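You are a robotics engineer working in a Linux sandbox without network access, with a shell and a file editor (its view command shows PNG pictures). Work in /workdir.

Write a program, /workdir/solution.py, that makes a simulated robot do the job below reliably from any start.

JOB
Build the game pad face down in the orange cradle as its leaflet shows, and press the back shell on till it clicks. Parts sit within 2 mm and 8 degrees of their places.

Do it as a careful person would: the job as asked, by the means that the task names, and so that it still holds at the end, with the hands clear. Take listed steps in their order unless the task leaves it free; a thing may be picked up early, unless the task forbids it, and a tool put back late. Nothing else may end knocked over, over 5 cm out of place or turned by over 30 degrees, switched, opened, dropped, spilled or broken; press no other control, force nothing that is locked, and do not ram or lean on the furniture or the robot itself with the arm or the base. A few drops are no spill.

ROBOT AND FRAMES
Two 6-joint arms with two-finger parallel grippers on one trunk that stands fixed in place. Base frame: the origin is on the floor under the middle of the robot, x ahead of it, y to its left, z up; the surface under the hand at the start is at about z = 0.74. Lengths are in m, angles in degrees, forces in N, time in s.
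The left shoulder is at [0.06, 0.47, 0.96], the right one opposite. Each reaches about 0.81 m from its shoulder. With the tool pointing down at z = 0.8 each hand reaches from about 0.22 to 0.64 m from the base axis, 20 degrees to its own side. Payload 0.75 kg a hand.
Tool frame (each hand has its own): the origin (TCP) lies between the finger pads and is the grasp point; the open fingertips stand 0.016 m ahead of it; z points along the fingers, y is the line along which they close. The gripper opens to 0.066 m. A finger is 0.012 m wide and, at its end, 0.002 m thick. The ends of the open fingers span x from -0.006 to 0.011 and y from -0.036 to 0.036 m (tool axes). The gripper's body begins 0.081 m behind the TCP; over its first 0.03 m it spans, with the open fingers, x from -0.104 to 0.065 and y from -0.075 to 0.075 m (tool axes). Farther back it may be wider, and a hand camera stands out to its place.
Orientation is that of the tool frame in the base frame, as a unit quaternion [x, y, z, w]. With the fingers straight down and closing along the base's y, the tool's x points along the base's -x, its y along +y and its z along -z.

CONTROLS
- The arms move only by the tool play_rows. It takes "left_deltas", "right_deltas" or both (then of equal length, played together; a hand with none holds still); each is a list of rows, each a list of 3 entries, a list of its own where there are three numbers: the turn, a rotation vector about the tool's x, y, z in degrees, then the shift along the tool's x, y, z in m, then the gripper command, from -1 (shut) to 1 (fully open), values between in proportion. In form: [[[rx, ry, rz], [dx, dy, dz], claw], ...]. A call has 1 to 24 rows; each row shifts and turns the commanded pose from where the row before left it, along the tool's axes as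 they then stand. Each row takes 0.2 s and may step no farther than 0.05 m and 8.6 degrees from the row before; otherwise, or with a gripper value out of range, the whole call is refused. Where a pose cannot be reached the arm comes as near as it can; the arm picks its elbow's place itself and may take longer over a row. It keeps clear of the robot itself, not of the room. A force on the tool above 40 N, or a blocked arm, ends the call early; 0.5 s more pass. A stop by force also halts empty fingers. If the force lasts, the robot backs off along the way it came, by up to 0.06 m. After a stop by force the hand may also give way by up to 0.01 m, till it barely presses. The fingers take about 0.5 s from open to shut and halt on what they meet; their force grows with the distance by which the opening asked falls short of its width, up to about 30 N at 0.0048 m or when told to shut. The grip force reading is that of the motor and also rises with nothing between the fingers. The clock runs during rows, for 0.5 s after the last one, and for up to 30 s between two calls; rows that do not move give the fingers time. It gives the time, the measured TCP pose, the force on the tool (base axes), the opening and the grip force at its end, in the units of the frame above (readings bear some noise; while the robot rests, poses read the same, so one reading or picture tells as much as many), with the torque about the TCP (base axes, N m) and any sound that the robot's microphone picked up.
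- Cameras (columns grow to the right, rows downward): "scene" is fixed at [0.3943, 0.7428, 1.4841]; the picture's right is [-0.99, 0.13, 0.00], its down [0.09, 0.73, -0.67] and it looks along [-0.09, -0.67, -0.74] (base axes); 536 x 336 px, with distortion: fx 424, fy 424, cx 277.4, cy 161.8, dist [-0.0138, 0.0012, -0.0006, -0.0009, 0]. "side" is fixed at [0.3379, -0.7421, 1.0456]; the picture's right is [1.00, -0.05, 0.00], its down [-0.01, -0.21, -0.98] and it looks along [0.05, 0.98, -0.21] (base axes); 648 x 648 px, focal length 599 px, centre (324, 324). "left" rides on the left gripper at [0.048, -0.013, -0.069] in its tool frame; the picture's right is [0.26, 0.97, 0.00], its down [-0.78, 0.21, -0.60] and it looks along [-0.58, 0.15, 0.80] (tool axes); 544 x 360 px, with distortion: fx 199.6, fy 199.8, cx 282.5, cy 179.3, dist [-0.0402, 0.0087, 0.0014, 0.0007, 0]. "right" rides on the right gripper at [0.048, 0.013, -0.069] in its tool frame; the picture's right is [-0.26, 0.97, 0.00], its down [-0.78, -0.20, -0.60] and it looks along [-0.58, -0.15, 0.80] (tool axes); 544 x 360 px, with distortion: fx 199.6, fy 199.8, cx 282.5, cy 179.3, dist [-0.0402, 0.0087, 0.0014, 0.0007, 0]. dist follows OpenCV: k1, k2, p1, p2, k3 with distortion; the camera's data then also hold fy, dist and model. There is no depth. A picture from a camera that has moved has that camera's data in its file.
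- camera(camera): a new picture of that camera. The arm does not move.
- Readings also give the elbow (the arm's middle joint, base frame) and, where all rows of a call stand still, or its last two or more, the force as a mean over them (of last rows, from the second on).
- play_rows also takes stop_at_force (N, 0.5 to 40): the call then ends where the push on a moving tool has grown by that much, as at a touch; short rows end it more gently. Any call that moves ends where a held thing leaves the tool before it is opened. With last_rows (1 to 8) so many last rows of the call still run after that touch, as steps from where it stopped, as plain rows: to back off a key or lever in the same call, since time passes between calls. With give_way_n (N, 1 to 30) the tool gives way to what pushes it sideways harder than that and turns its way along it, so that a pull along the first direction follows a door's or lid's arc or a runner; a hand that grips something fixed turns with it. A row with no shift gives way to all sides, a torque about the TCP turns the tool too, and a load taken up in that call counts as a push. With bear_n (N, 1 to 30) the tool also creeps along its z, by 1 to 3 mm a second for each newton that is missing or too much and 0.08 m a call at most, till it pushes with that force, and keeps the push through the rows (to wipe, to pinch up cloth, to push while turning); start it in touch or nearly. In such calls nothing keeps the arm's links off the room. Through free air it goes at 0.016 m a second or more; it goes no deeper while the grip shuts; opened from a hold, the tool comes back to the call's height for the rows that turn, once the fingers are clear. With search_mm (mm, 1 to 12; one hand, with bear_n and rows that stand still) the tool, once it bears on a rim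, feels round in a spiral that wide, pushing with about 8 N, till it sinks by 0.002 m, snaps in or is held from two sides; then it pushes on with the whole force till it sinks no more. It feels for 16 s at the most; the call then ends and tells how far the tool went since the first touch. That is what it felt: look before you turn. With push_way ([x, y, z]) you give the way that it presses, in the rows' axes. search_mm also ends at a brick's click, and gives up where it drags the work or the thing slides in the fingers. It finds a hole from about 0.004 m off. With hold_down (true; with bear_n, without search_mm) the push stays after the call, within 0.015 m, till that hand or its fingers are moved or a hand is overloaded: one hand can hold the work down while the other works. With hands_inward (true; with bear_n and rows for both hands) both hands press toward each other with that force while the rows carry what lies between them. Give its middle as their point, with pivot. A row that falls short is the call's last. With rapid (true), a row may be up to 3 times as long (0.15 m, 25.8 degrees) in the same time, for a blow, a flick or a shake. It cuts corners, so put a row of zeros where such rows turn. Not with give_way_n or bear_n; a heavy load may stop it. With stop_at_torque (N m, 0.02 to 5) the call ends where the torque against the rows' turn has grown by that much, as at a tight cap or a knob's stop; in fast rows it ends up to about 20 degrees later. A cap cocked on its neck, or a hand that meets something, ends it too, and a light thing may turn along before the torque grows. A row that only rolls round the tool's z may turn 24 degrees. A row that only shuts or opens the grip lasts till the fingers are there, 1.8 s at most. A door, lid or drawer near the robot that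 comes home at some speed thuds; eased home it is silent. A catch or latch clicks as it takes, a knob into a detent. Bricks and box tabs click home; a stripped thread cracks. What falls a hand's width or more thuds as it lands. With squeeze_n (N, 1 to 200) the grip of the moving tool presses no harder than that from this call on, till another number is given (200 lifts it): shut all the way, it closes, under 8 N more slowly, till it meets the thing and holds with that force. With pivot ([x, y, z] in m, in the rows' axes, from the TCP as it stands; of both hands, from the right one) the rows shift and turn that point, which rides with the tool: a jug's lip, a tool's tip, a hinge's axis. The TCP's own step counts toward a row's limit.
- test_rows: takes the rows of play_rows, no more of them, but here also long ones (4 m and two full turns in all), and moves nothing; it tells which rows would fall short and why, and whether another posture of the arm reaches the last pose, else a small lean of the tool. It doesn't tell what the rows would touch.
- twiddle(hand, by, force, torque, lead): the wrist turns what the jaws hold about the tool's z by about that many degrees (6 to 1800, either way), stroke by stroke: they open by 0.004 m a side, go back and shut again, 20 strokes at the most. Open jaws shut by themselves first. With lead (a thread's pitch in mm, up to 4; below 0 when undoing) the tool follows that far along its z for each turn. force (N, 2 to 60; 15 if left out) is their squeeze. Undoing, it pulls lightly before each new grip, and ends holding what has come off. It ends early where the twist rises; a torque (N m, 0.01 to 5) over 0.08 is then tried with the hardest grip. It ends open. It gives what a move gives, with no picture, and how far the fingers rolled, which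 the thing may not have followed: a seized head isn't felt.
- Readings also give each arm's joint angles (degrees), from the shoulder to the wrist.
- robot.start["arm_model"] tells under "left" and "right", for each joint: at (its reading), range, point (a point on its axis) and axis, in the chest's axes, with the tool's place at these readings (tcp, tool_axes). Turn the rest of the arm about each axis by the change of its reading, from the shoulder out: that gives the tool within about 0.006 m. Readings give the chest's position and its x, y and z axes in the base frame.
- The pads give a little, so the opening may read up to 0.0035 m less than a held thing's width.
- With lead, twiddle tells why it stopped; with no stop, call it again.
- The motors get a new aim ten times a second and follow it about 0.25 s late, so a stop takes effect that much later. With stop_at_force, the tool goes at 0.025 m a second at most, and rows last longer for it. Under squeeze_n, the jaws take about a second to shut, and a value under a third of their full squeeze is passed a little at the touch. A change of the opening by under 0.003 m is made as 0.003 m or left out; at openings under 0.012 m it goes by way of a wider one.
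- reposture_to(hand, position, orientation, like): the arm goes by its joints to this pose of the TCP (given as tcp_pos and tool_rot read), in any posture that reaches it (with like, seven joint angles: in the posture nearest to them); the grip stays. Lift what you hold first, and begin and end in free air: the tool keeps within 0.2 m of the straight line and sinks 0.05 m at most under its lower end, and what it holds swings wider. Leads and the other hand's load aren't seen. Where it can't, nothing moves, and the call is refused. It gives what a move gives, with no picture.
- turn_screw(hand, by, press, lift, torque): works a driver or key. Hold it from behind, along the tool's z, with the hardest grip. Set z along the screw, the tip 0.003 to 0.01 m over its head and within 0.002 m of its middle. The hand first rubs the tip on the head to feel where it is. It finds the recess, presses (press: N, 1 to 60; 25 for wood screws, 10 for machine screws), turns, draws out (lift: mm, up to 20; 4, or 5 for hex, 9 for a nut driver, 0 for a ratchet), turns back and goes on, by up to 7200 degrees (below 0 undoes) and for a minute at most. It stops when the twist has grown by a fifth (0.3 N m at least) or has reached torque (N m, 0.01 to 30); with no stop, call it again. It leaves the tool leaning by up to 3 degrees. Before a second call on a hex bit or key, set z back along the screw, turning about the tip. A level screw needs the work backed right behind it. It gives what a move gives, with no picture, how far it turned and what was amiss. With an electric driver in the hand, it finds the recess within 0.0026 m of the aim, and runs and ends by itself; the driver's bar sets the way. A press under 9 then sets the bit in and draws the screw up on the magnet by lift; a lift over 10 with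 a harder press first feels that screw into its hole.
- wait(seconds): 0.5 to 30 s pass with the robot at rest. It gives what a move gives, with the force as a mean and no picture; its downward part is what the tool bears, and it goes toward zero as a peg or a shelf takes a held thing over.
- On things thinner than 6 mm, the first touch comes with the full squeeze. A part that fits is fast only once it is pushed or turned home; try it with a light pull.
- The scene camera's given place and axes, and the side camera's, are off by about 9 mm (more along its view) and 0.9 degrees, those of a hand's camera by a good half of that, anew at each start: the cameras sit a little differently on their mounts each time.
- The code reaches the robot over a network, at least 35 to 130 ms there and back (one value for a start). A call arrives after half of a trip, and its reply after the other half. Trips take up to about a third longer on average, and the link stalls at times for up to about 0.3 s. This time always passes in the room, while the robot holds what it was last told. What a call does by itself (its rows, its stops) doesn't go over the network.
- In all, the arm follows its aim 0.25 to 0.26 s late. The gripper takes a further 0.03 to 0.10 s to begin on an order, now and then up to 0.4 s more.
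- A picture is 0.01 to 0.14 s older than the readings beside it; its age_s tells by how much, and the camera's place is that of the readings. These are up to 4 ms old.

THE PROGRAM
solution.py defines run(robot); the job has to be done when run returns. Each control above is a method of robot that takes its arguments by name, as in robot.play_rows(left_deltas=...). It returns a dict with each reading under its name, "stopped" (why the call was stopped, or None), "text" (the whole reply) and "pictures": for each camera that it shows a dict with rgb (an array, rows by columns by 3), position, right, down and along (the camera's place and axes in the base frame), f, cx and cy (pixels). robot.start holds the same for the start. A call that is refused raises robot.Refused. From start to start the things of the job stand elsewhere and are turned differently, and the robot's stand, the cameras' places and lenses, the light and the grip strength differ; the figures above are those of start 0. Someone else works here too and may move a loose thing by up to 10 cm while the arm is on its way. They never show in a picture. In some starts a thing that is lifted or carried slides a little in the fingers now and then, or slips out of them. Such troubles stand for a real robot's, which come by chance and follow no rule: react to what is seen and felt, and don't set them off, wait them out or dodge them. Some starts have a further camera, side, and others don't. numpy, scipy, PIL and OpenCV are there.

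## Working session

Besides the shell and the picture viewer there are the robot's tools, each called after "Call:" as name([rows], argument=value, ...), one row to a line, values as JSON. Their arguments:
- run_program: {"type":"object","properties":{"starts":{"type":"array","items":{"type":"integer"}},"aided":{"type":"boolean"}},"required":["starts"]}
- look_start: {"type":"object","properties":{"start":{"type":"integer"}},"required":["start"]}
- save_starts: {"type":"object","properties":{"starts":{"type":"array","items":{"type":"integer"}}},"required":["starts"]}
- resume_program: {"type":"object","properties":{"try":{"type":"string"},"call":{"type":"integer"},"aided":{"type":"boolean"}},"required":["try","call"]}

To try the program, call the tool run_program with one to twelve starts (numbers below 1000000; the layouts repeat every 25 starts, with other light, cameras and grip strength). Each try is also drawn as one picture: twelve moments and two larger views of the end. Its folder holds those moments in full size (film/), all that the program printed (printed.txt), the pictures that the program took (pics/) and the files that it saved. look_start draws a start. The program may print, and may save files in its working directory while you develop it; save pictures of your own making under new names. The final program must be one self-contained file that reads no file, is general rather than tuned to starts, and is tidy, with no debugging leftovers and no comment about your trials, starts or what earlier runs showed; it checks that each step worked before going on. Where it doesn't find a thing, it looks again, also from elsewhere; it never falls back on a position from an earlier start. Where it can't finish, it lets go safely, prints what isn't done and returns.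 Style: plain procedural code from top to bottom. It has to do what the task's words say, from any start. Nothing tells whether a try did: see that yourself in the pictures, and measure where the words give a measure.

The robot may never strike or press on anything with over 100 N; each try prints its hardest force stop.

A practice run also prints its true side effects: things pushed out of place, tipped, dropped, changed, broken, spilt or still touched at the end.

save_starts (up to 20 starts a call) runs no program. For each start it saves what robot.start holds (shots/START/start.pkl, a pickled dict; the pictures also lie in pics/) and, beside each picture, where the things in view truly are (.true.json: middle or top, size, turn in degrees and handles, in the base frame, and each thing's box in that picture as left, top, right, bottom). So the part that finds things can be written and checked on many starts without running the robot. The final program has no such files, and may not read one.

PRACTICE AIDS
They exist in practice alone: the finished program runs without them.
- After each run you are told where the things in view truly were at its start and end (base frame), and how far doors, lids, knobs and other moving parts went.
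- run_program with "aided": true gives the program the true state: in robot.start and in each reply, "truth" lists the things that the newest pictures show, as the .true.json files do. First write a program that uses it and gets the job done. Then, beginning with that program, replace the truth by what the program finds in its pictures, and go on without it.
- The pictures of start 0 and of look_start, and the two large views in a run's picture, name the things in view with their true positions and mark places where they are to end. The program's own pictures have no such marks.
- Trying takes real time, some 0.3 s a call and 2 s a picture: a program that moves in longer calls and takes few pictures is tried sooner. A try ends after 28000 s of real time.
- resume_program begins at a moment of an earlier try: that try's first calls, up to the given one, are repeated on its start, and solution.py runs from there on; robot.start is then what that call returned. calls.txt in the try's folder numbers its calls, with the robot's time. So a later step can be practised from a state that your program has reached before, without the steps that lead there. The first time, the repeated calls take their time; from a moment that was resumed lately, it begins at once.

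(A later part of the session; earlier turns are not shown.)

View /workdir/v/a.png

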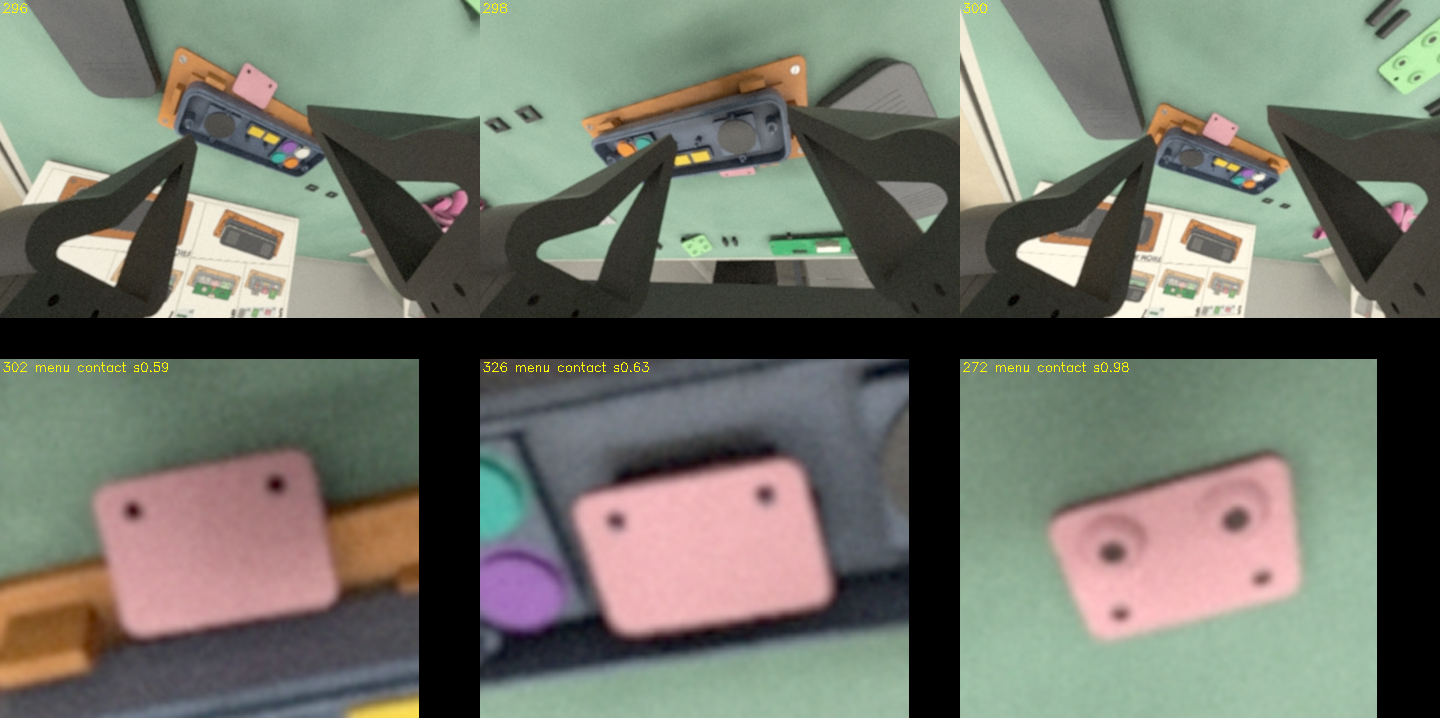

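```bash
cd /workdir && ls && wc -l src/*.py && cat src/f_seeing.py
```

```text
exp
pics
runs
shots
solution.py
src
start0
tools
v
   141 src/a_kin.py
    60 src/b_mesh.py
   147 src/c_models.py
   268 src/d_vision.py
    93 src/e_belief.py
   389 src/f_seeing.py
   245 src/g_moving.py
   199 src/h_plan.py
   550 src/i_job.py
  2092 total

# ---------------------------------------------------------------- finding and following the parts in the pictures

MAP_CORNER, MAP_SIZE = np.array([0.04, -0.6]), np.array([800, 1200])
STUMP_HEIGHT = 0.008
FREE_MARGIN = 7
TARGET = 0
COST = attrgetter("cost")


def camera_pose(picture):
    left, _, right = np.linalg.svd(np.c_[picture["right"], picture["down"], picture["along"]])
    return make_pose(left @ right, picture["position"])


def calibrate_camera(arm, picture):
    """Learn from the open fingers how the camera sits on the hand, and from the mat how it sees colours."""
    view, mount = make_view(picture), inverse(forward(arm.hand, arm.q)) @ camera_pose(picture)
    mesh, doubt, fits = finger_mesh(arm.opening), adjoint(mount) @ variance(0.4, (4, 4, 8)) @ adjoint(mount).T, []
    for depth in np.arange(-15, 22, 3) * MM:
        pose = shift(0, 0, depth) @ inverse(mount)
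        for reach in (60, 16):
            pose = best_shift(view, [(FINGERS, mesh, pose)], FINGERS, -UP, reach)[1]
        fits.append(fit_pose(view, [(FINGERS, mesh, pose)], FINGERS, -mount[2, :3], pose, inverse(mount), doubt,
                             WIDE_SEARCH))
    fit = max(filter(None, fits), key=lambda fit: fit.quality)
    red, green, blue = view.image.transpose(2, 0, 1)
    mat = view.image[(green > 1.15 * red) & (green > 1.02 * blue) & (green > 60)]
    if fit.quality > arm.eye_quality and len(mat) > 10000:
        arm.eye, arm.eye_quality = fit.pose, fit.quality
        arm.gains = np.float32(PAINT["mat"] / np.median(mat, axis=0))
    note("eye", arm.hand, fit.share, fit.quality, arm.gains)  #dev


def tone(colours):
    """Colours on a scale on which light and shade count for little."""
    logs = np.log(np.maximum(np.float32(colours), 0) + 12)
    return logs - 0.75 * logs.mean(axis=-1, keepdims=True)


def unlike(view, paint):
    return np.linalg.norm(view.tones - tone(PAINT[paint]), axis=2)


def look(job, arm):
    """A new picture from a hand's camera."""
    picture = job.robot.camera(camera=arm.hand)["pictures"][arm.hand]
    if arm.eye_quality < 0.5 and arm.opening > 0.06 and not load_of(job, arm):
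        calibrate_camera(arm, picture)
    view = make_view(picture)
    view.image *= arm.gains
    view.arm, view.fingers = arm, (FINGERS, finger_mesh(arm.opening), arm.eye)
    view.tones = tone(cv2.GaussianBlur(view.image, (0, 0), 1.2)[::FINE, ::FINE])
    view.hidden = grow(render(view, [view.fingers], np.zeros(2), view.size, 1 / FINE).face > 0, 3)
    view.mat = (unlike(view, "mat") < 0.14) & ~view.hidden
    return view


def load_of(job, arm):
    return next((part for part in job.parts if part.parent is arm), None)


def world_in(view):
    """Pose of the base frame in the camera."""
    return view.arm.eye @ inverse(where(view.arm))


def on_map(view, mask, height):
    """Which cells of the map, taken at this height over the table, lie in a mask of the picture."""
    pose = world_in(view) @ shift(*MAP_CORNER, TABLE_Z + height)
    lens = np.array([[view.focal, 0, view.centre[0]], [0, view.focal, view.centre[1]], [0, 0, FINE]])
    to_picture = lens @ np.c_[pose[:3, 1] * MM, pose[:3, 0] * MM, pose[:3, 3]]
    steep = rays(view, FINE * np.indices(mask.shape)[::-1].transpose(1, 2, 0)) @ pose[:3, 2] < -0.45
    return cv2.warpPerspective(np.uint8(mask & steep), to_picture, tuple(MAP_SIZE[::-1]),
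                               flags=cv2.WARP_INVERSE_MAP | cv2.INTER_NEAREST) > 0


def covered_by(view, parts, paints=PAINT):
    """The pixels that show these paints on these parts, as far as their places are known."""
    bodies = [(TARGET, part.mesh, world_in(view) @ where(part)) for part in parts if part.pose is not None]
    drawing = render(view, bodies, np.zeros(2), view.size, 1 / FINE)
    wanted = np.array([paint in paints for paint in PAINT])[drawing.paint] & (drawing.owner == TARGET)
    return grow(wanted[drawing.face], 1)


def colour_at(view, part, outline, height):
    """The colour that a picture shows along an outline on a part, at this height (mm) in the part's frame."""
    pixels = project(view, apply(world_in(view) @ where(part), at_height(outline, height) * MM))
    return np.median(cv2.remap(view.image, np.float32([pixels]), None, cv2.INTER_LINEAR)[0], axis=0)


def note_mat(job, view):
    """Mark on the map where a picture shows bare mat, and where it does so with a safe margin."""
    bare = on_map(view, view.mat, 0)
    job.bare |= bare
    job.free |= ~grow(cv2.medianBlur(np.uint8(~bare), 3), FREE_MARGIN)


def note_stumps(job, view):
    """Mark on the map the rests and holders that a close picture shows."""
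    strange = (view.tones[..., 1] - view.tones[..., 0] < 0.09) & ~view.hidden & ~grow(covered_by(view, job.parts), 1)
    job.stumps |= on_map(view, strange, STUMP_HEIGHT - MM)
    job.stumps &= ~on_map(view, view.mat, MM)
    note_mat(job, view)


def shape_of(part):
    """A part's mesh as it is now: between the fingers a key is in the shade, and a rubber pad is squashed."""
    mesh, held = SimpleNamespace(**vars(part.mesh)), part.parent is not None and part.parent.kind == "arm"
    if held and part.kind == "key":
        mesh.light = 0.0
    if held and part.kind == "pad":
        across = np.abs(part.pose[1, :3]).argmax()
        squash = max(0, 1 - (part.parent.opening + 0.8 * MM) / part.size[across])
        scale = 1 + squash * np.where(np.arange(3) == across, -1, 0.4)
        mesh.start, mesh.end, mesh.middle = mesh.start * scale, mesh.end * scale, mesh.middle * scale
    return mesh


def scenery(job, view, part, pose):
    """The bodies to draw for a part at this pose in the camera: itself, the fingers and its neighbours."""
    def cone(thing, at):
        distance = norm(at[:3, 3])
        return at[:3, 3] / distance, np.arcsin(min(1, (norm(thing.size) / 2 + 0.012) / distance))

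    bodies, camera = [(TARGET, shape_of(part), pose), view.fingers], world_in(view)
    axis, width = cone(part, pose)
    for other in job.parts:
        if other is not part and other.pose is not None:
            at = camera @ where(other)
            other_axis, other_width = cone(other, at)
            if axis @ other_axis > np.cos(width + other_width):
                bodies.append((TARGET + 1, other.mesh, at))
    return bodies


def believable(fit, share):
    """Whether about this share of a fit's edges is in the picture, in the right colours. Of many, fewer will do."""
    return (fit is not None and fit.share > share - min(fit.count / 4000, 0.15) and fit.count >= 10
            and fit.support.min() > share - 0.4 and fit.tint < 0.06)


def refit(view, bodies, fit, prior, doubt):
    """Where the picture doesn't bear out a fit's turn or place, try again from either side of it."""
    start, length = fit.pose, np.ptp(bodies[0][1].start[:, 0])
    strides = np.diag([0, 0, 0.01 / length, 0.003 + 0.06 * length, 0.004, 0])[2:5]
    for axis, step in product(np.argsort(fit.support), (1, -1, 2, -2)):
        if fit.share > 0.25 and fit.count > 40 and fit.support[axis] < 0.5:
            guess = start @ from_twist(step * strides[axis])
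            other = fit_pose(view, bodies, TARGET, world_in(view)[:3, 2], guess, prior, doubt, WIDE_SEARCH)
            fit = other if other and other.quality > fit.quality else fit
    return fit


def take_in(job, view, part, fit):
    """Correct the filter by a fit. Blur distorts a small thing, so its distance and its turn count for less."""
    pose, matrix = relative(job, view.arm, part)
    surprise, middle = to_twist(inverse(view.arm.eye @ pose) @ fit.pose), shift(0, 0, part.size[2] / 2)
    sight = inverse(fit.pose @ middle)[:3, 3]
    pixels = part.size.max() * view.focal / norm(sight)
    blur = 1.2 / pixels + (13 / pixels) ** 2
    noise = variance(0.05 + 35 * blur, 0.7 * norm(sight))
    noise[3:, 3:] += np.outer(sight, sight) * blur ** 2
    correct(job, matrix, fit.information, fit.information @ surprise + fit.pull,
            adjoint(middle) @ noise @ adjoint(middle).T)


def track(job, view, part, share=0.62, quality=0.0):
    """Fit a part near where it is expected, and correct the filter by it. False if it isn't seen there."""
    pose, matrix = relative(job, view.arm, part)
    pose, up = view.arm.eye @ pose, world_in(view)[:3, 2]
    if pose[2, 3] < 0.02:
        return False
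    doubt = 4 * matrix @ job.doubt @ matrix.T + variance(0.5, 0.5)
    bodies = scenery(job, view, part, pose)
    reach = np.clip(np.sqrt(np.trace(doubt[3:, 3:])) * view.focal / pose[2, 3], 8, 80)
    fit = fit_pose(view, bodies, TARGET, up, pose, pose, doubt, CLOSE_SEARCH) if reach < 14 else None
    if not believable(fit, 0.85):
        guess = best_shift(view, bodies, TARGET, up, reach)[1]
        wide = fit_pose(view, bodies, TARGET, up, guess, pose, doubt, WIDE_SEARCH)
        fit = max(filter(None, (fit, wide)), key=lambda fit: fit.quality, default=None)
        fit = fit and refit(view, bodies, fit, pose, doubt)
    note_fit("track", job, view, part, fit, pose)  #dev
    if not believable(fit, share) or fit.quality < quality:
        return False
    surprise = to_twist(inverse(pose) @ fit.pose)
    if surprise @ np.linalg.solve(doubt, surprise) > 12:
        return False
    take_in(job, view, part, fit)
    return True


def middle_of(part):
    return apply(where(part), part.size * UP / 2)


def spot_under(part):
    return shift(*middle_of(part)[:2], TABLE_Z) @ rot("z", yaw_of(where(part)))


def lose(job, part):
    """The part is not where it was thought to be. Once touched, it may lie any way round, and on other things."""
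    part.missed.append(spot_under(part))
    part.sure, part.done, part.upset = False, False, part.touched
    suppose(job, part, None, 0)


def often_missed(part, spot):
    return sum(apart(spot, place) < 0.02 for place in part.missed) >= 3


def patches(job, view, part):
    """Patches of a part's colour and about its size, the likeliest first, as poses on the table under them."""
    distance, colour, heights = unlike(view, part.paint), tone(PAINT[part.paint]), height_map(job, part)
    others = [other for other in job.parts if other is not part]
    alike = [paint for paint in PAINT if not part.upset or norm(tone(PAINT[paint]) - colour) < 0.3]
    mask = (distance < unlike(view, "mat")) & (distance < 0.2 + 0.4 * norm(colour - colour.mean())) & ~view.hidden
    camera, familiar, found = inverse(world_in(view)), view.mat | covered_by(view, others), []
    span = int((part.size[1] + 0.02) * view.focal / FINE / (camera[2, 3] - TABLE_Z))
    mask &= ~grow(~grow(familiar | view.hidden, span), span + 1) & ~covered_by(view, others, alike)
    _, labels, stats, _ = cv2.connectedComponentsWithStats(np.uint8(mask))
    for label in 1 + np.flatnonzero(stats[1:, cv2.CC_STAT_AREA] >= 10):
        blob = labels == label
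        ways = rays(view, FINE * np.argwhere(blob)[:, ::-1]) @ camera[:3, :3].T
        if ways[:, 2].max() > -0.15:
            continue
        for level in TABLE_Z + np.array([0.026, 0.018, 0.01]):
            points = camera[:2, 3] + ways[:, :2] * (level - camera[2, 3]) / ways[:, 2:]
            if part.upset and np.median(heights[cells(points)]) > level - 0.01:
                break
        (x, y), sides, angle = cv2.minAreaRect(np.float32(points))
        misfit = norm(np.log((np.sort(sides) + 0.004) / (np.sort(part.size[:2]) + 0.004)))
        if misfit < 0.7 and 0.17 < x < 0.76 and abs(y) < 0.52:
            rim = grow(blob, 5) & ~grow(blob, 2) & ~view.hidden
            surround = familiar[rim].sum() / (rim.sum() + 1)
            if surround > 0.3:
                pose = shift(x, y, TABLE_Z) @ rot("z", angle + 90 * (sides[1] > sides[0]))
                found.append((misfit + 3 * np.median(distance[blob]) - surround, pose))
    return [pose for _, pose in sorted(found, key=lambda entry: entry[0])]


def laid_down(part, turn):
    """The pose, over a spot, of a part that lies there turned like this."""
    return shift(*-apply(turn, part.size * UP / 2)[:2], -apply(turn, part.mesh.start)[:, 2].min()) @ turn


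def resting_poses(part, rise):
    """The ways a part may lie on something this high at a spot, and the doubt about them in the spot's axes."""
    period = 360 // part.turns
    uneven = rise > MM or part.kind in ("pad", "board") or part.upset and part.kind != "key"
    doubt = variance((8, 8, 15), (15, 15, 4)) if uneven else variance((0.05, 0.05, 15), (15, 15, 0.05))
    if part.kind == "key":
        turns = [rot("z", turn) for turn in range(0, period, 15)]
        if part.upset:
            turns += [turn @ rot("x", 180) for turn in turns]
            turns += [rot("z", turn) @ rot(axis, 80) for turn in range(0, 360, 20) for axis in "xy"[:1 + period // 180]]
        return [laid_down(part, turn) for turn in turns if not uneven], doubt
    turns = [base + extra for base in range(0, period, 90 if part.kind == "pad" else 180) for extra in (-7, 0, 7)]
    leans = [("x", 0)] + [("x", 16), ("x", -16)] * int(uneven) + [("y", 16), ("y", -16)] * (part.kind == "pad")
    raised = shift(0, 0, max(rise, 0.006 * uneven))
    return [raised @ rot("z", turn) @ rot(*lean) for turn in turns for lean in leans], doubt


def share_for(part):
    """The share of its edges by which a part is recognised: less, the more often it was missed."""
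    return max(0.56, 0.7 - 0.08 * (part.kind == "board") - 0.04 * len(part.missed))


def recognise(job, view, part, spot, reach=0.008):
    """Try each way the part may lie near a spot on the table, and adopt the best if the picture bears it out."""
    camera, hand = world_in(view), sensitivity(job, view.arm)
    up, depth, others = camera[:3, 2], (camera @ spot)[2, 3], scenery(job, view, part, camera @ spot)[1:]
    if depth < 0.03:
        return False
    rise = np.percentile(height_map(job, part)[cells(apply(spot, part.mesh.start))], 70) - TABLE_Z if part.upset else 0
    (restings, spot_doubt), guesses, fits = resting_poses(part, rise), [], []

    def attempt(pose, doubt, fit=None):
        bodies, sway = [(TARGET, part.mesh, pose)] + others, adjoint(inverse(pose) @ view.arm.eye) @ hand
        seen_doubt = doubt + sway @ job.doubt @ sway.T
        fit = (refit(view, bodies, fit, pose, seen_doubt) if fit
               else fit_pose(view, bodies, TARGET, up, pose, pose, seen_doubt, WIDE_SEARCH))
        note_fit("recognise", job, view, part, fit, pose)  #dev
        if fit and fit.tint < 0.06 and fit.count > part.upset * min(part.size[0] * view.focal / depth, 60):
            fits.append((pose, doubt, fit, seen_doubt))
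            fits.sort(key=lambda entry: -entry[2].quality)

    for resting in restings:
        bodies, turn = [(TARGET, part.mesh, camera @ spot @ resting)] + others, adjoint(inverse(resting))
        guesses.append((*best_shift(view, bodies, TARGET, up, (reach + 0.15 * part.size[0]) * view.focal / depth),
                        turn @ spot_doubt @ turn.T))
    for _, pose, doubt in sorted(guesses, key=lambda guess: -guess[0])[:8 if part.upset else 3]:
        attempt(pose, doubt)
    if fits and part.turns == 1:
        attempt(fits[0][2].pose @ rot("z", 180), fits[0][1])
    if not fits or fits[0][2].share < 0.4:
        return False
    attempt(*fits[0][:3])
    pose, doubt, fit, seen_doubt = fits[0]
    if not believable(fit, share_for(part)):
        return False
    surprise = to_twist(inverse(pose) @ fit.pose)
    expected = surprise @ np.linalg.solve(seen_doubt, surprise) < 20
    suppose(job, part, inverse(camera) @ pose, doubt if expected else variance(10, 10))
    take_in(job, view, part, fit)
    part.sure = norm(fit.pose[:3, 3]) < 0.19
    return True


def discover(job, view, part):
    """Look for a part anywhere in a picture, except where it was often sought in vain."""
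    spots = [spot for spot in patches(job, view, part) if not often_missed(part, spot)][:3]
    found = any(recognise(job, view, part, spot) for spot in spots)
    part.sure, part.hints = False, [] if found else part.hints + spots
    return found


# ---------------------------------------------------------------- finding a key that has fallen among other parts

def mismatch(tones, colours):
    miss = tones - tone(colours)
    return np.linalg.norm(miss - 0.5 * miss.mean(axis=-1, keepdims=True), axis=-1)


def agreement(shot, window, drawn):
    """For each pixel of a window, how well the edges and colours of a drawing agree with the picture."""
    edges, miss = edge_field(2 * drawn), mismatch(shot.tones[window], cv2.GaussianBlur(drawn, (0, 0), 0.9))
    return np.sum(edges * (2 * shot.edges[window] - edges), axis=2) - 2 * np.minimum(miss, 0.8)


def make_shot(job, view, key):
    """A picture, a drawing of all that is known in it, and where it shows a key's colour instead."""
    camera = world_in(view)
    known = [(TARGET, part.mesh, camera @ where(part)) for part in job.parts if part.pose is not None]
    drawing = render(view, known + [view.fingers], np.full(2, -0.5), view.size, 1 / FINE)
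    ground, own = shade(drawing, camera[:3, 2])[drawing.face], mismatch(view.tones, 0.8 * np.array(PAINT[key.paint]))
    trace = (own < np.minimum(mismatch(view.tones, cv2.GaussianBlur(ground, (0, 0), 0.9)) - 0.05, 0.3)) & ~view.hidden
    shot = SimpleNamespace(focal=view.focal / FINE, centre=view.centre / FINE, size=view.size // FINE, camera=camera,
                           tones=view.tones, edges=edge_field(2 * view.image[::FINE, ::FINE]), ground=ground,
                           near=drawing.near, trace=cv2.GaussianBlur(np.float32(trace), (0, 0), 400 * key.size[0]))
    shot.without = agreement(shot, np.s_[:], ground)
    return shot


def gain_from(shot, key, pose):
    """How much better the drawing agrees with the picture if it has a key at this pose."""
    bodies = [(TARGET, key.mesh, shot.camera @ pose)]
    frame = window_for(shot, bodies, TARGET, 6)
    if frame is None:
        return 0.0
    drawing, window = render(shot, bodies, *frame), tuple(map(slice, frame[0], frame[0] + frame[1]))[::-1]
    in_front = (drawing.near > shot.near[window])[..., None]
    drawn = np.where(in_front, shade(drawing, shot.camera[:3, 2])[drawing.face], shot.ground[window])
    return np.sum(agreement(shot, window, drawn) - shot.without[window])


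def locate(job, key, shots, spot):
    """Seek the pose, on or against the other parts, at which a key best explains pictures from several sides."""
    heights, dice, centred = height_map(job), np.random.default_rng(key.tries), shift(*-key.size * UP / 2)
    under, beside = -widened(-heights, 1), widened(heights, 6)
    places = np.mgrid[-100:101:2, -100:101:2, 5:38:2].reshape(3, 101 * 101, -1).T * MM + spot[:3, 3]
    votes = sum(cv2.remap(shot.trace, np.float32(project(shot, apply(shot.camera, places))), None, cv2.INTER_LINEAR)
                ** 0.5 for shot in shots) * (widened(heights, 12)[cells(places[0])] > TABLE_Z + MM)

    def rated(pose):
        points = apply(pose @ centred, key.mesh.start)
        unrest = max(0, -clearance(under, points)) + max(0, clearance(beside, points) - MM)
        gain = sum(gain_from(shot, key, pose @ centred) for shot in shots)
        return SimpleNamespace(pose=pose, cost=25 * unrest / MM - gain)

    def jogged(guess, stride):
        return min(guess, rated(guess.pose @ from_twist(stride * dice.normal(0, twist_scale(14, 1.8)))), key=COST)

    if votes.max() < 1.4:
        return False
    middle, finds = places.reshape(-1, 3)[votes.argmax()], []
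    turns = np.array(sorted(Rotation.random(300, dice).as_matrix(), key=lambda turn: turn[2, 2]))
    for alike in np.split(turns, (50, 150, 250)):
        guesses = [rated(make_pose(turn, middle - 0.004 * max(turn[2, 2], 0) * UP)) for turn in alike]
        for stride in np.geomspace(1, 0.1, 110):
            guesses = [jogged(guess, stride) for guess in sorted(guesses, key=COST)[:int(10.1 * stride)]]
        finds += guesses
    best = min(finds, key=COST)
    note("LOCATE", key.name, votes.max(), [round(find.cost) for find in finds], "tilt", round(tilt_of(best.pose)), (inverse(where(job.shell)) @ best.pose)[:3, 3] * 1e3)  #dev
    key.sure = best.cost < -75 * key.size[0] / MM
    if key.sure:
        suppose(job, key, inverse(where(job.shell)) @ best.pose @ centred, variance(3, 0.7), job.shell)
        attach(job, key, None)
    return key.sure
```

```bash
cd /workdir && cat src/h_plan.py
```

```text
# ---------------------------------------------------------------- choosing a hand and a grasp

LEANS = (0, 10, -10, 19, -19, 27, -27, 34, -34, 40, -40, 46, -46)
TOPPLED_LEANS = LEANS + tuple(range(54, 307, 14))
WIDEST, TAKING_GAPE, LEAVING_GAPE = 0.066, 0.008, 0.0035
RELAY_COST = 3


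def tip_height(pose, opening=0.0):
    """Height of the lowest corner of the fingertips."""
    return float(apply(pose, at_height(box(2 * FINGERTIP[0], opening, FINGERTIP[0]), FINGERTIP[2]))[:, 2].min())


def foot_of(part):
    return float(apply(where(part), part.mesh.start)[:, 2].min())


def is_toppled(part):
    return part.kind == "key" and tilt_of(where(part)) > 30


def make_grasp(pose, width, cost, seating_cost=np.inf, gape=TAKING_GAPE):
    """The tool's pose in a part's frame, the width gripped, the costs, and how much wider the fingers open."""
    return SimpleNamespace(pose=pose, width=width, cost=cost, seating_cost=seating_cost, gape=gape)


def biting(depth):
    """The tool pose whose fingertips have come from above and passed the origin by this much."""
    return DOWN @ shift(*depth * UP - FINGERTIP)


def usual_grasps(part):
    grasps = []
    for (x, y, z, turn, width), lean in product(part.grips, TOPPLED_LEANS if is_toppled(part) else LEANS):
        off_centre = (x / 35) ** 2 + ((y - part.grips[0][1]) / 12) ** 2 * (turn % 180 == 90)
        pose = shift(x * MM, y * MM, z * MM) @ rot("z", turn) @ rot("y", lean) @ biting(part.bite * MM)
        hidden_stem = (part.name == "direction key") * min(max(lean + 10, 0) / 7, 3)
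        grasps.append(make_grasp(shift(0, 0, max(0, part.floor * MM - tip_height(pose))) @ pose, width * MM, off_centre,
                                 hidden_stem + (wrap(lean) / (29 if part.kind == "key" else 34)) ** 4))
    return grasps


def toppled_grasps(key):
    """A toppled key may also be taken by its stem, by one arm of a cross-shaped stem, or by its two ends."""
    grasps, stem = [], np.ptp(key.mesh.start[key.mesh.start[:, 2] == 0], axis=0)
    for lean in range(90, 271, 15):
        holds = [(0, 0, stem[1]), (0, 90, stem[0])][key.turns > 2:]
        holds += [(0.011 * np.sign(181 - lean), 0, 0.0083)] * (key.name == "direction key")
        grasps += [make_grasp(shift(x, 0, 0.004) @ rot("z", turn) @ rot("y", lean) @ biting(0.0035), width, 2)
                   for x, turn, width in holds]
    middle = shift(*key.size * UP / 2)
    return grasps + [make_grasp(middle @ way @ biting(0.0035), key.size[2], 2) for way in edgewise(key)]


def edgewise(key):
    return [rot("x", side) @ rot("y", lean) for side in (90, -90) for lean in range(0, 360 // key.turns, 15)]


def grasps_of(part):
    """Ways to hold a part. In a tight place a key is held less deep, off its middle, or by the rim of its flange."""
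    grasps = usual_grasps(part) + (toppled_grasps(part) if is_toppled(part) else [])
    if part.kind == "key" and part.upset:
        grasps += [make_grasp(grasp.pose @ shift(aside * MM, 0, -2 * MM), grasp.width, grasp.cost + 3 + abs(aside) / 2,
                              np.inf if aside else grasp.seating_cost, 0.004)
                   for grasp in grasps for aside in (0, 3, -3)]
    for way in edgewise(part) * is_toppled(part):
        rim = way @ biting(0.0025 - np.max(part.mesh.start @ way[:3, 2]))
        grasps.append(make_grasp(shift(0, 0, part.size[2] - MM) @ rim, 2 * MM, 7, gape=0.005))
    return grasps


def obstacles(job, part):
    """Height maps: of what is known, of that with a slope round it, and of a heap on all but the bare mat."""
    stumps = cv2.morphologyEx(np.uint8(job.stumps), cv2.MORPH_OPEN, np.ones((3, 3), np.uint8))
    known = np.maximum(height_map(job, part), np.float32(TABLE_Z + STUMP_HEIGHT * stumps))
    unknown = ~job.bare & (widened(height_map(job), 5) < TABLE_Z + MM)
    depth = cv2.distanceTransform(np.uint8(unknown), cv2.DIST_L2, 3)
    sloped = np.max([widened(known, reach) - 1.2 * MM * (reach - 1) for reach in range(1, 6)], axis=0)
    heap = widened(TABLE_Z + np.minimum(2 * MM * depth, 0.2), 4)
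    return widened(known - 2 * MM * (known < TABLE_Z + MM), 1), sloped, heap


def strain(arm, pose, points, maps):
    """How near a tool pose comes to the arm's limits and to obstacles; infinite if it can't be taken."""
    q = joints_for(arm.hand, pose)
    room = np.minimum(np.minimum(q, q - arm.errors[:6]) - JOINT_LOW, JOINT_HIGH - q + arm.errors[:6])
    if room.min() < 0:
        return np.inf
    points = apply(pose, points)
    hard, near, heap = (-clearance(heights, points) - 2 * MM for heights in maps)
    stand = np.hypot(*np.maximum(points[:, ::2] - (STAND_FRONT, STAND_TOP), 0).T).min()
    if hard > 0.01 or stand < 0.004:
        return np.inf
    joints = np.maximum(0, 1 - room / (10, 10, 35, 50, 25, 15)) ** 2 @ (1, 1, 5, 1, 2, 1)
    things = (hard > 0) * (12 + 3 * hard / MM) + np.clip(near / 0.003 + 0.7, 0, 2.5) + np.clip(heap / 0.01, 0, 3)
    return float(joints + things + max(0, 5 - stand / 0.003) + (tilt_of(DOWN @ pose) / 40) ** 2)


def bad_luck(job, pose):
    """A cost for a tool pose that is like those at which a look or a grasp has failed."""
    return sum(3 * np.exp(-(angle_between(pose, failed) / 30) ** 2 - (norm((pose - failed)[:3, 3]) / 0.015) ** 2)
               for failed in job.failed)


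def alike_turns(part):
    return [rot("z", turn) for turn in np.arange(part.turns) * 360 / part.turns]


def strains_at(job, part, pose, grasps, gape, maps):
    """Strain of each arm, with each grasp, at each of the part's equivalent turns."""
    turned, strains = pose @ np.array(alike_turns(part)), np.full((2, len(grasps), part.turns), np.inf)
    for choice, grasp in enumerate(grasps):
        points, tools = hand_points(min(grasp.width + min(gape, grasp.gape), WIDEST)), turned @ grasp.pose
        for turn in np.flatnonzero(tools[:, 2, 2] < -0.3):
            strains[:, choice, turn] = [strain(arm, tools[turn], points, maps) for arm in job.arms]
            strains[:, choice, turn] += bad_luck(job, tools[turn])
    return strains


def base_of(job, part):
    return job.cradle if part is job.shell else job.shell


def footprint(job, part):
    """The cells of the map that come free when a part is lifted. Under pads and the board there may be rests."""
    own = (height_map(job) > TABLE_Z + MM) & (height_map(job, part) < TABLE_Z + MM)
    return grow(own, 2 * FREE_MARGIN + 2) & (part.kind in ("shell", "lid", "key")) & (part.parent is None)


def free_spots(job, part, yaws, margin=0.013):
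    """Poses on the bare mat with room for a part and the fingers round it."""
    others = height_map(job, part) > TABLE_Z + MM
    free = (job.free | footprint(job, part)) & ~grow(others, FREE_MARGIN)
    room = (cv2.distanceTransform(np.uint8(free), cv2.DIST_L2, 3) + FREE_MARGIN) * MM
    spine = np.outer(np.linspace(-0.5, 0.5, 9), (abs(part.size[0] - part.size[1]), 0, 0))
    spots = [shift(x, y, TABLE_Z) @ rot("z", yaw)
             for x, y, yaw in product(np.arange(0.24, 0.58, 0.012), np.arange(-0.3, 0.3, 0.012), yaws)]
    return [spot for spot in spots if room[cells(apply(spot, spine))].min() > part.size[1] / 2 + margin]


def relay_spots(job, part, seat, hands):
    """Some different poses on the mat, in easy reach of these hands, at which to take a new hold of a part."""
    extras = range(0, 360, 60) if is_toppled(part) else (0, 45, -45, 90) if part.turns <= 2 else (0,)
    start, chosen, yaws = middle_of(part), [], [yaw_of(seat) + extra for extra in extras]
    spots = is_toppled(part) and free_spots(job, part, yaws, 0.032) or free_spots(job, part, yaws)
    for spot in sorted(spots, key=lambda spot: 0.1 * norm(spot[:2, 3] - start[:2])
                       + max(abs(norm(spot[:2, 3] - SHOULDER[hand][:2]) - 0.5) for hand in hands)):
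        if len(chosen) < 18 and all(apart(spot, other) > 0.035 or angle_between(spot, other) > 1 for other in chosen):
            chosen.append(spot)
    return chosen


def best_relay(job, part, seat, grasps, maps, first, last):
    """The costs, for each hand and grasp, of going by way of the best spot on the mat, and the pose at that spot.
    A toppled key that can't be set upright at once is laid on its side, turned so that it can be next time."""
    def costs_at(spot, tilt, wanted):
        pose, costs = spot @ laid_down(part, rot("x", tilt)), np.full(first.shape, np.inf)
        chosen = [grasp for grasp, keep in zip(grasps, wanted) if keep]
        costs[:, wanted] = strains_at(job, part, pose, chosen, TAKING_GAPE, maps).min(axis=2)
        return costs

    takes, seats = first.min(axis=0) < first.min() + 12, last.min(axis=0) < last.min() + 12
    righting = np.array([grasp.cost + (tilt_of(DOWN @ grasp.pose) / 40) ** 4 for grasp in grasps])
    tilts = [0] + [100] * is_toppled(part) + [180] * (tilt_of(where(part)) > 130)
    delay, choices = RELAY_COST / (35 if foot_of(part) < TABLE_Z + 0.004 else 100), [(first + np.inf, None)]
    for spot in relay_spots(job, part, seat, [HANDS[costs.min(axis=1).argmin()] for costs in (first, last)]):
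        upright = (costs_at(spot, 0, seats) + last).min()
        lying = is_toppled(part) and (costs_at(spot, 80, righting < 2) + righting).min()
        choices += [(first + costs_at(spot, tilt, takes) + upright + (tilt > 0 and lying + delay * tilt) + RELAY_COST,
                     spot @ laid_down(part, rot("x", tilt))) for tilt in tilts]
    return min(choices, key=lambda choice: choice[0].min())


def make_plan(job, part):
    """The hand and grasp that take a part to its seat or, if no one grasp does that well, to a spot in between."""
    grasps, maps, start = grasps_of(part), obstacles(job, part), where(part)
    seat = where(base_of(job, part)) @ shift(0, 0, part.let_go * MM) @ part.seat
    taking = strains_at(job, part, start, grasps, TAKING_GAPE, maps)
    for hand, choice, turn in np.argwhere(taking < np.inf):
        arm, pose = job.arms[hand], start @ rot("z", turn * 360 / part.turns) @ grasps[choice].pose
        taking[hand, choice, turn] += 0.3 * arm.parked + 0.5 * np.sqrt(angle_between(where(arm), pose) / 180)
    seating = strains_at(job, part, seat, grasps, LEAVING_GAPE, maps).min(axis=2)
    holding = np.array([grasp.cost for grasp in grasps])
    first, last = taking.min(axis=2) + holding, seating + [grasp.seating_cost for grasp in grasps]
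    best, best_spot = first + last, None
    if best.min() > first.min() + (last + holding).min() + RELAY_COST + 0.5:
        costs, spot = best_relay(job, part, seat, grasps, maps, first, last + holding)
        if costs.min() < best.min():
            best, best_spot = costs, spot
    if best.min() == np.inf:
        return None
    hand, choice = np.unravel_index(best.argmin(), best.shape)
    grasp, turn = grasps[choice], alike_turns(part)[taking[hand, choice].argmin()]
    note("plan", part.name, HANDS[hand], f"w{grasp.width*1e3:.1f} g{grasp.gape*1e3:.0f} c{grasp.cost:.1f}", "lean", round(tilt_of(DOWN @ grasp.pose)), "tilt", round(tilt_of(start)), "cost", best.min(), "spot", None if best_spot is None else (best_spot[:2, 3], round(tilt_of(best_spot))), "q", joints_for(HANDS[hand], start @ turn @ grasp.pose).round())  #dev
    return SimpleNamespace(arm=job.arms[hand], grasp=turn @ grasp.pose, width=grasp.width, start=start,
                           opening=grasp.width + grasp.gape, spot=best_spot, strain=seating[hand, choice])
```

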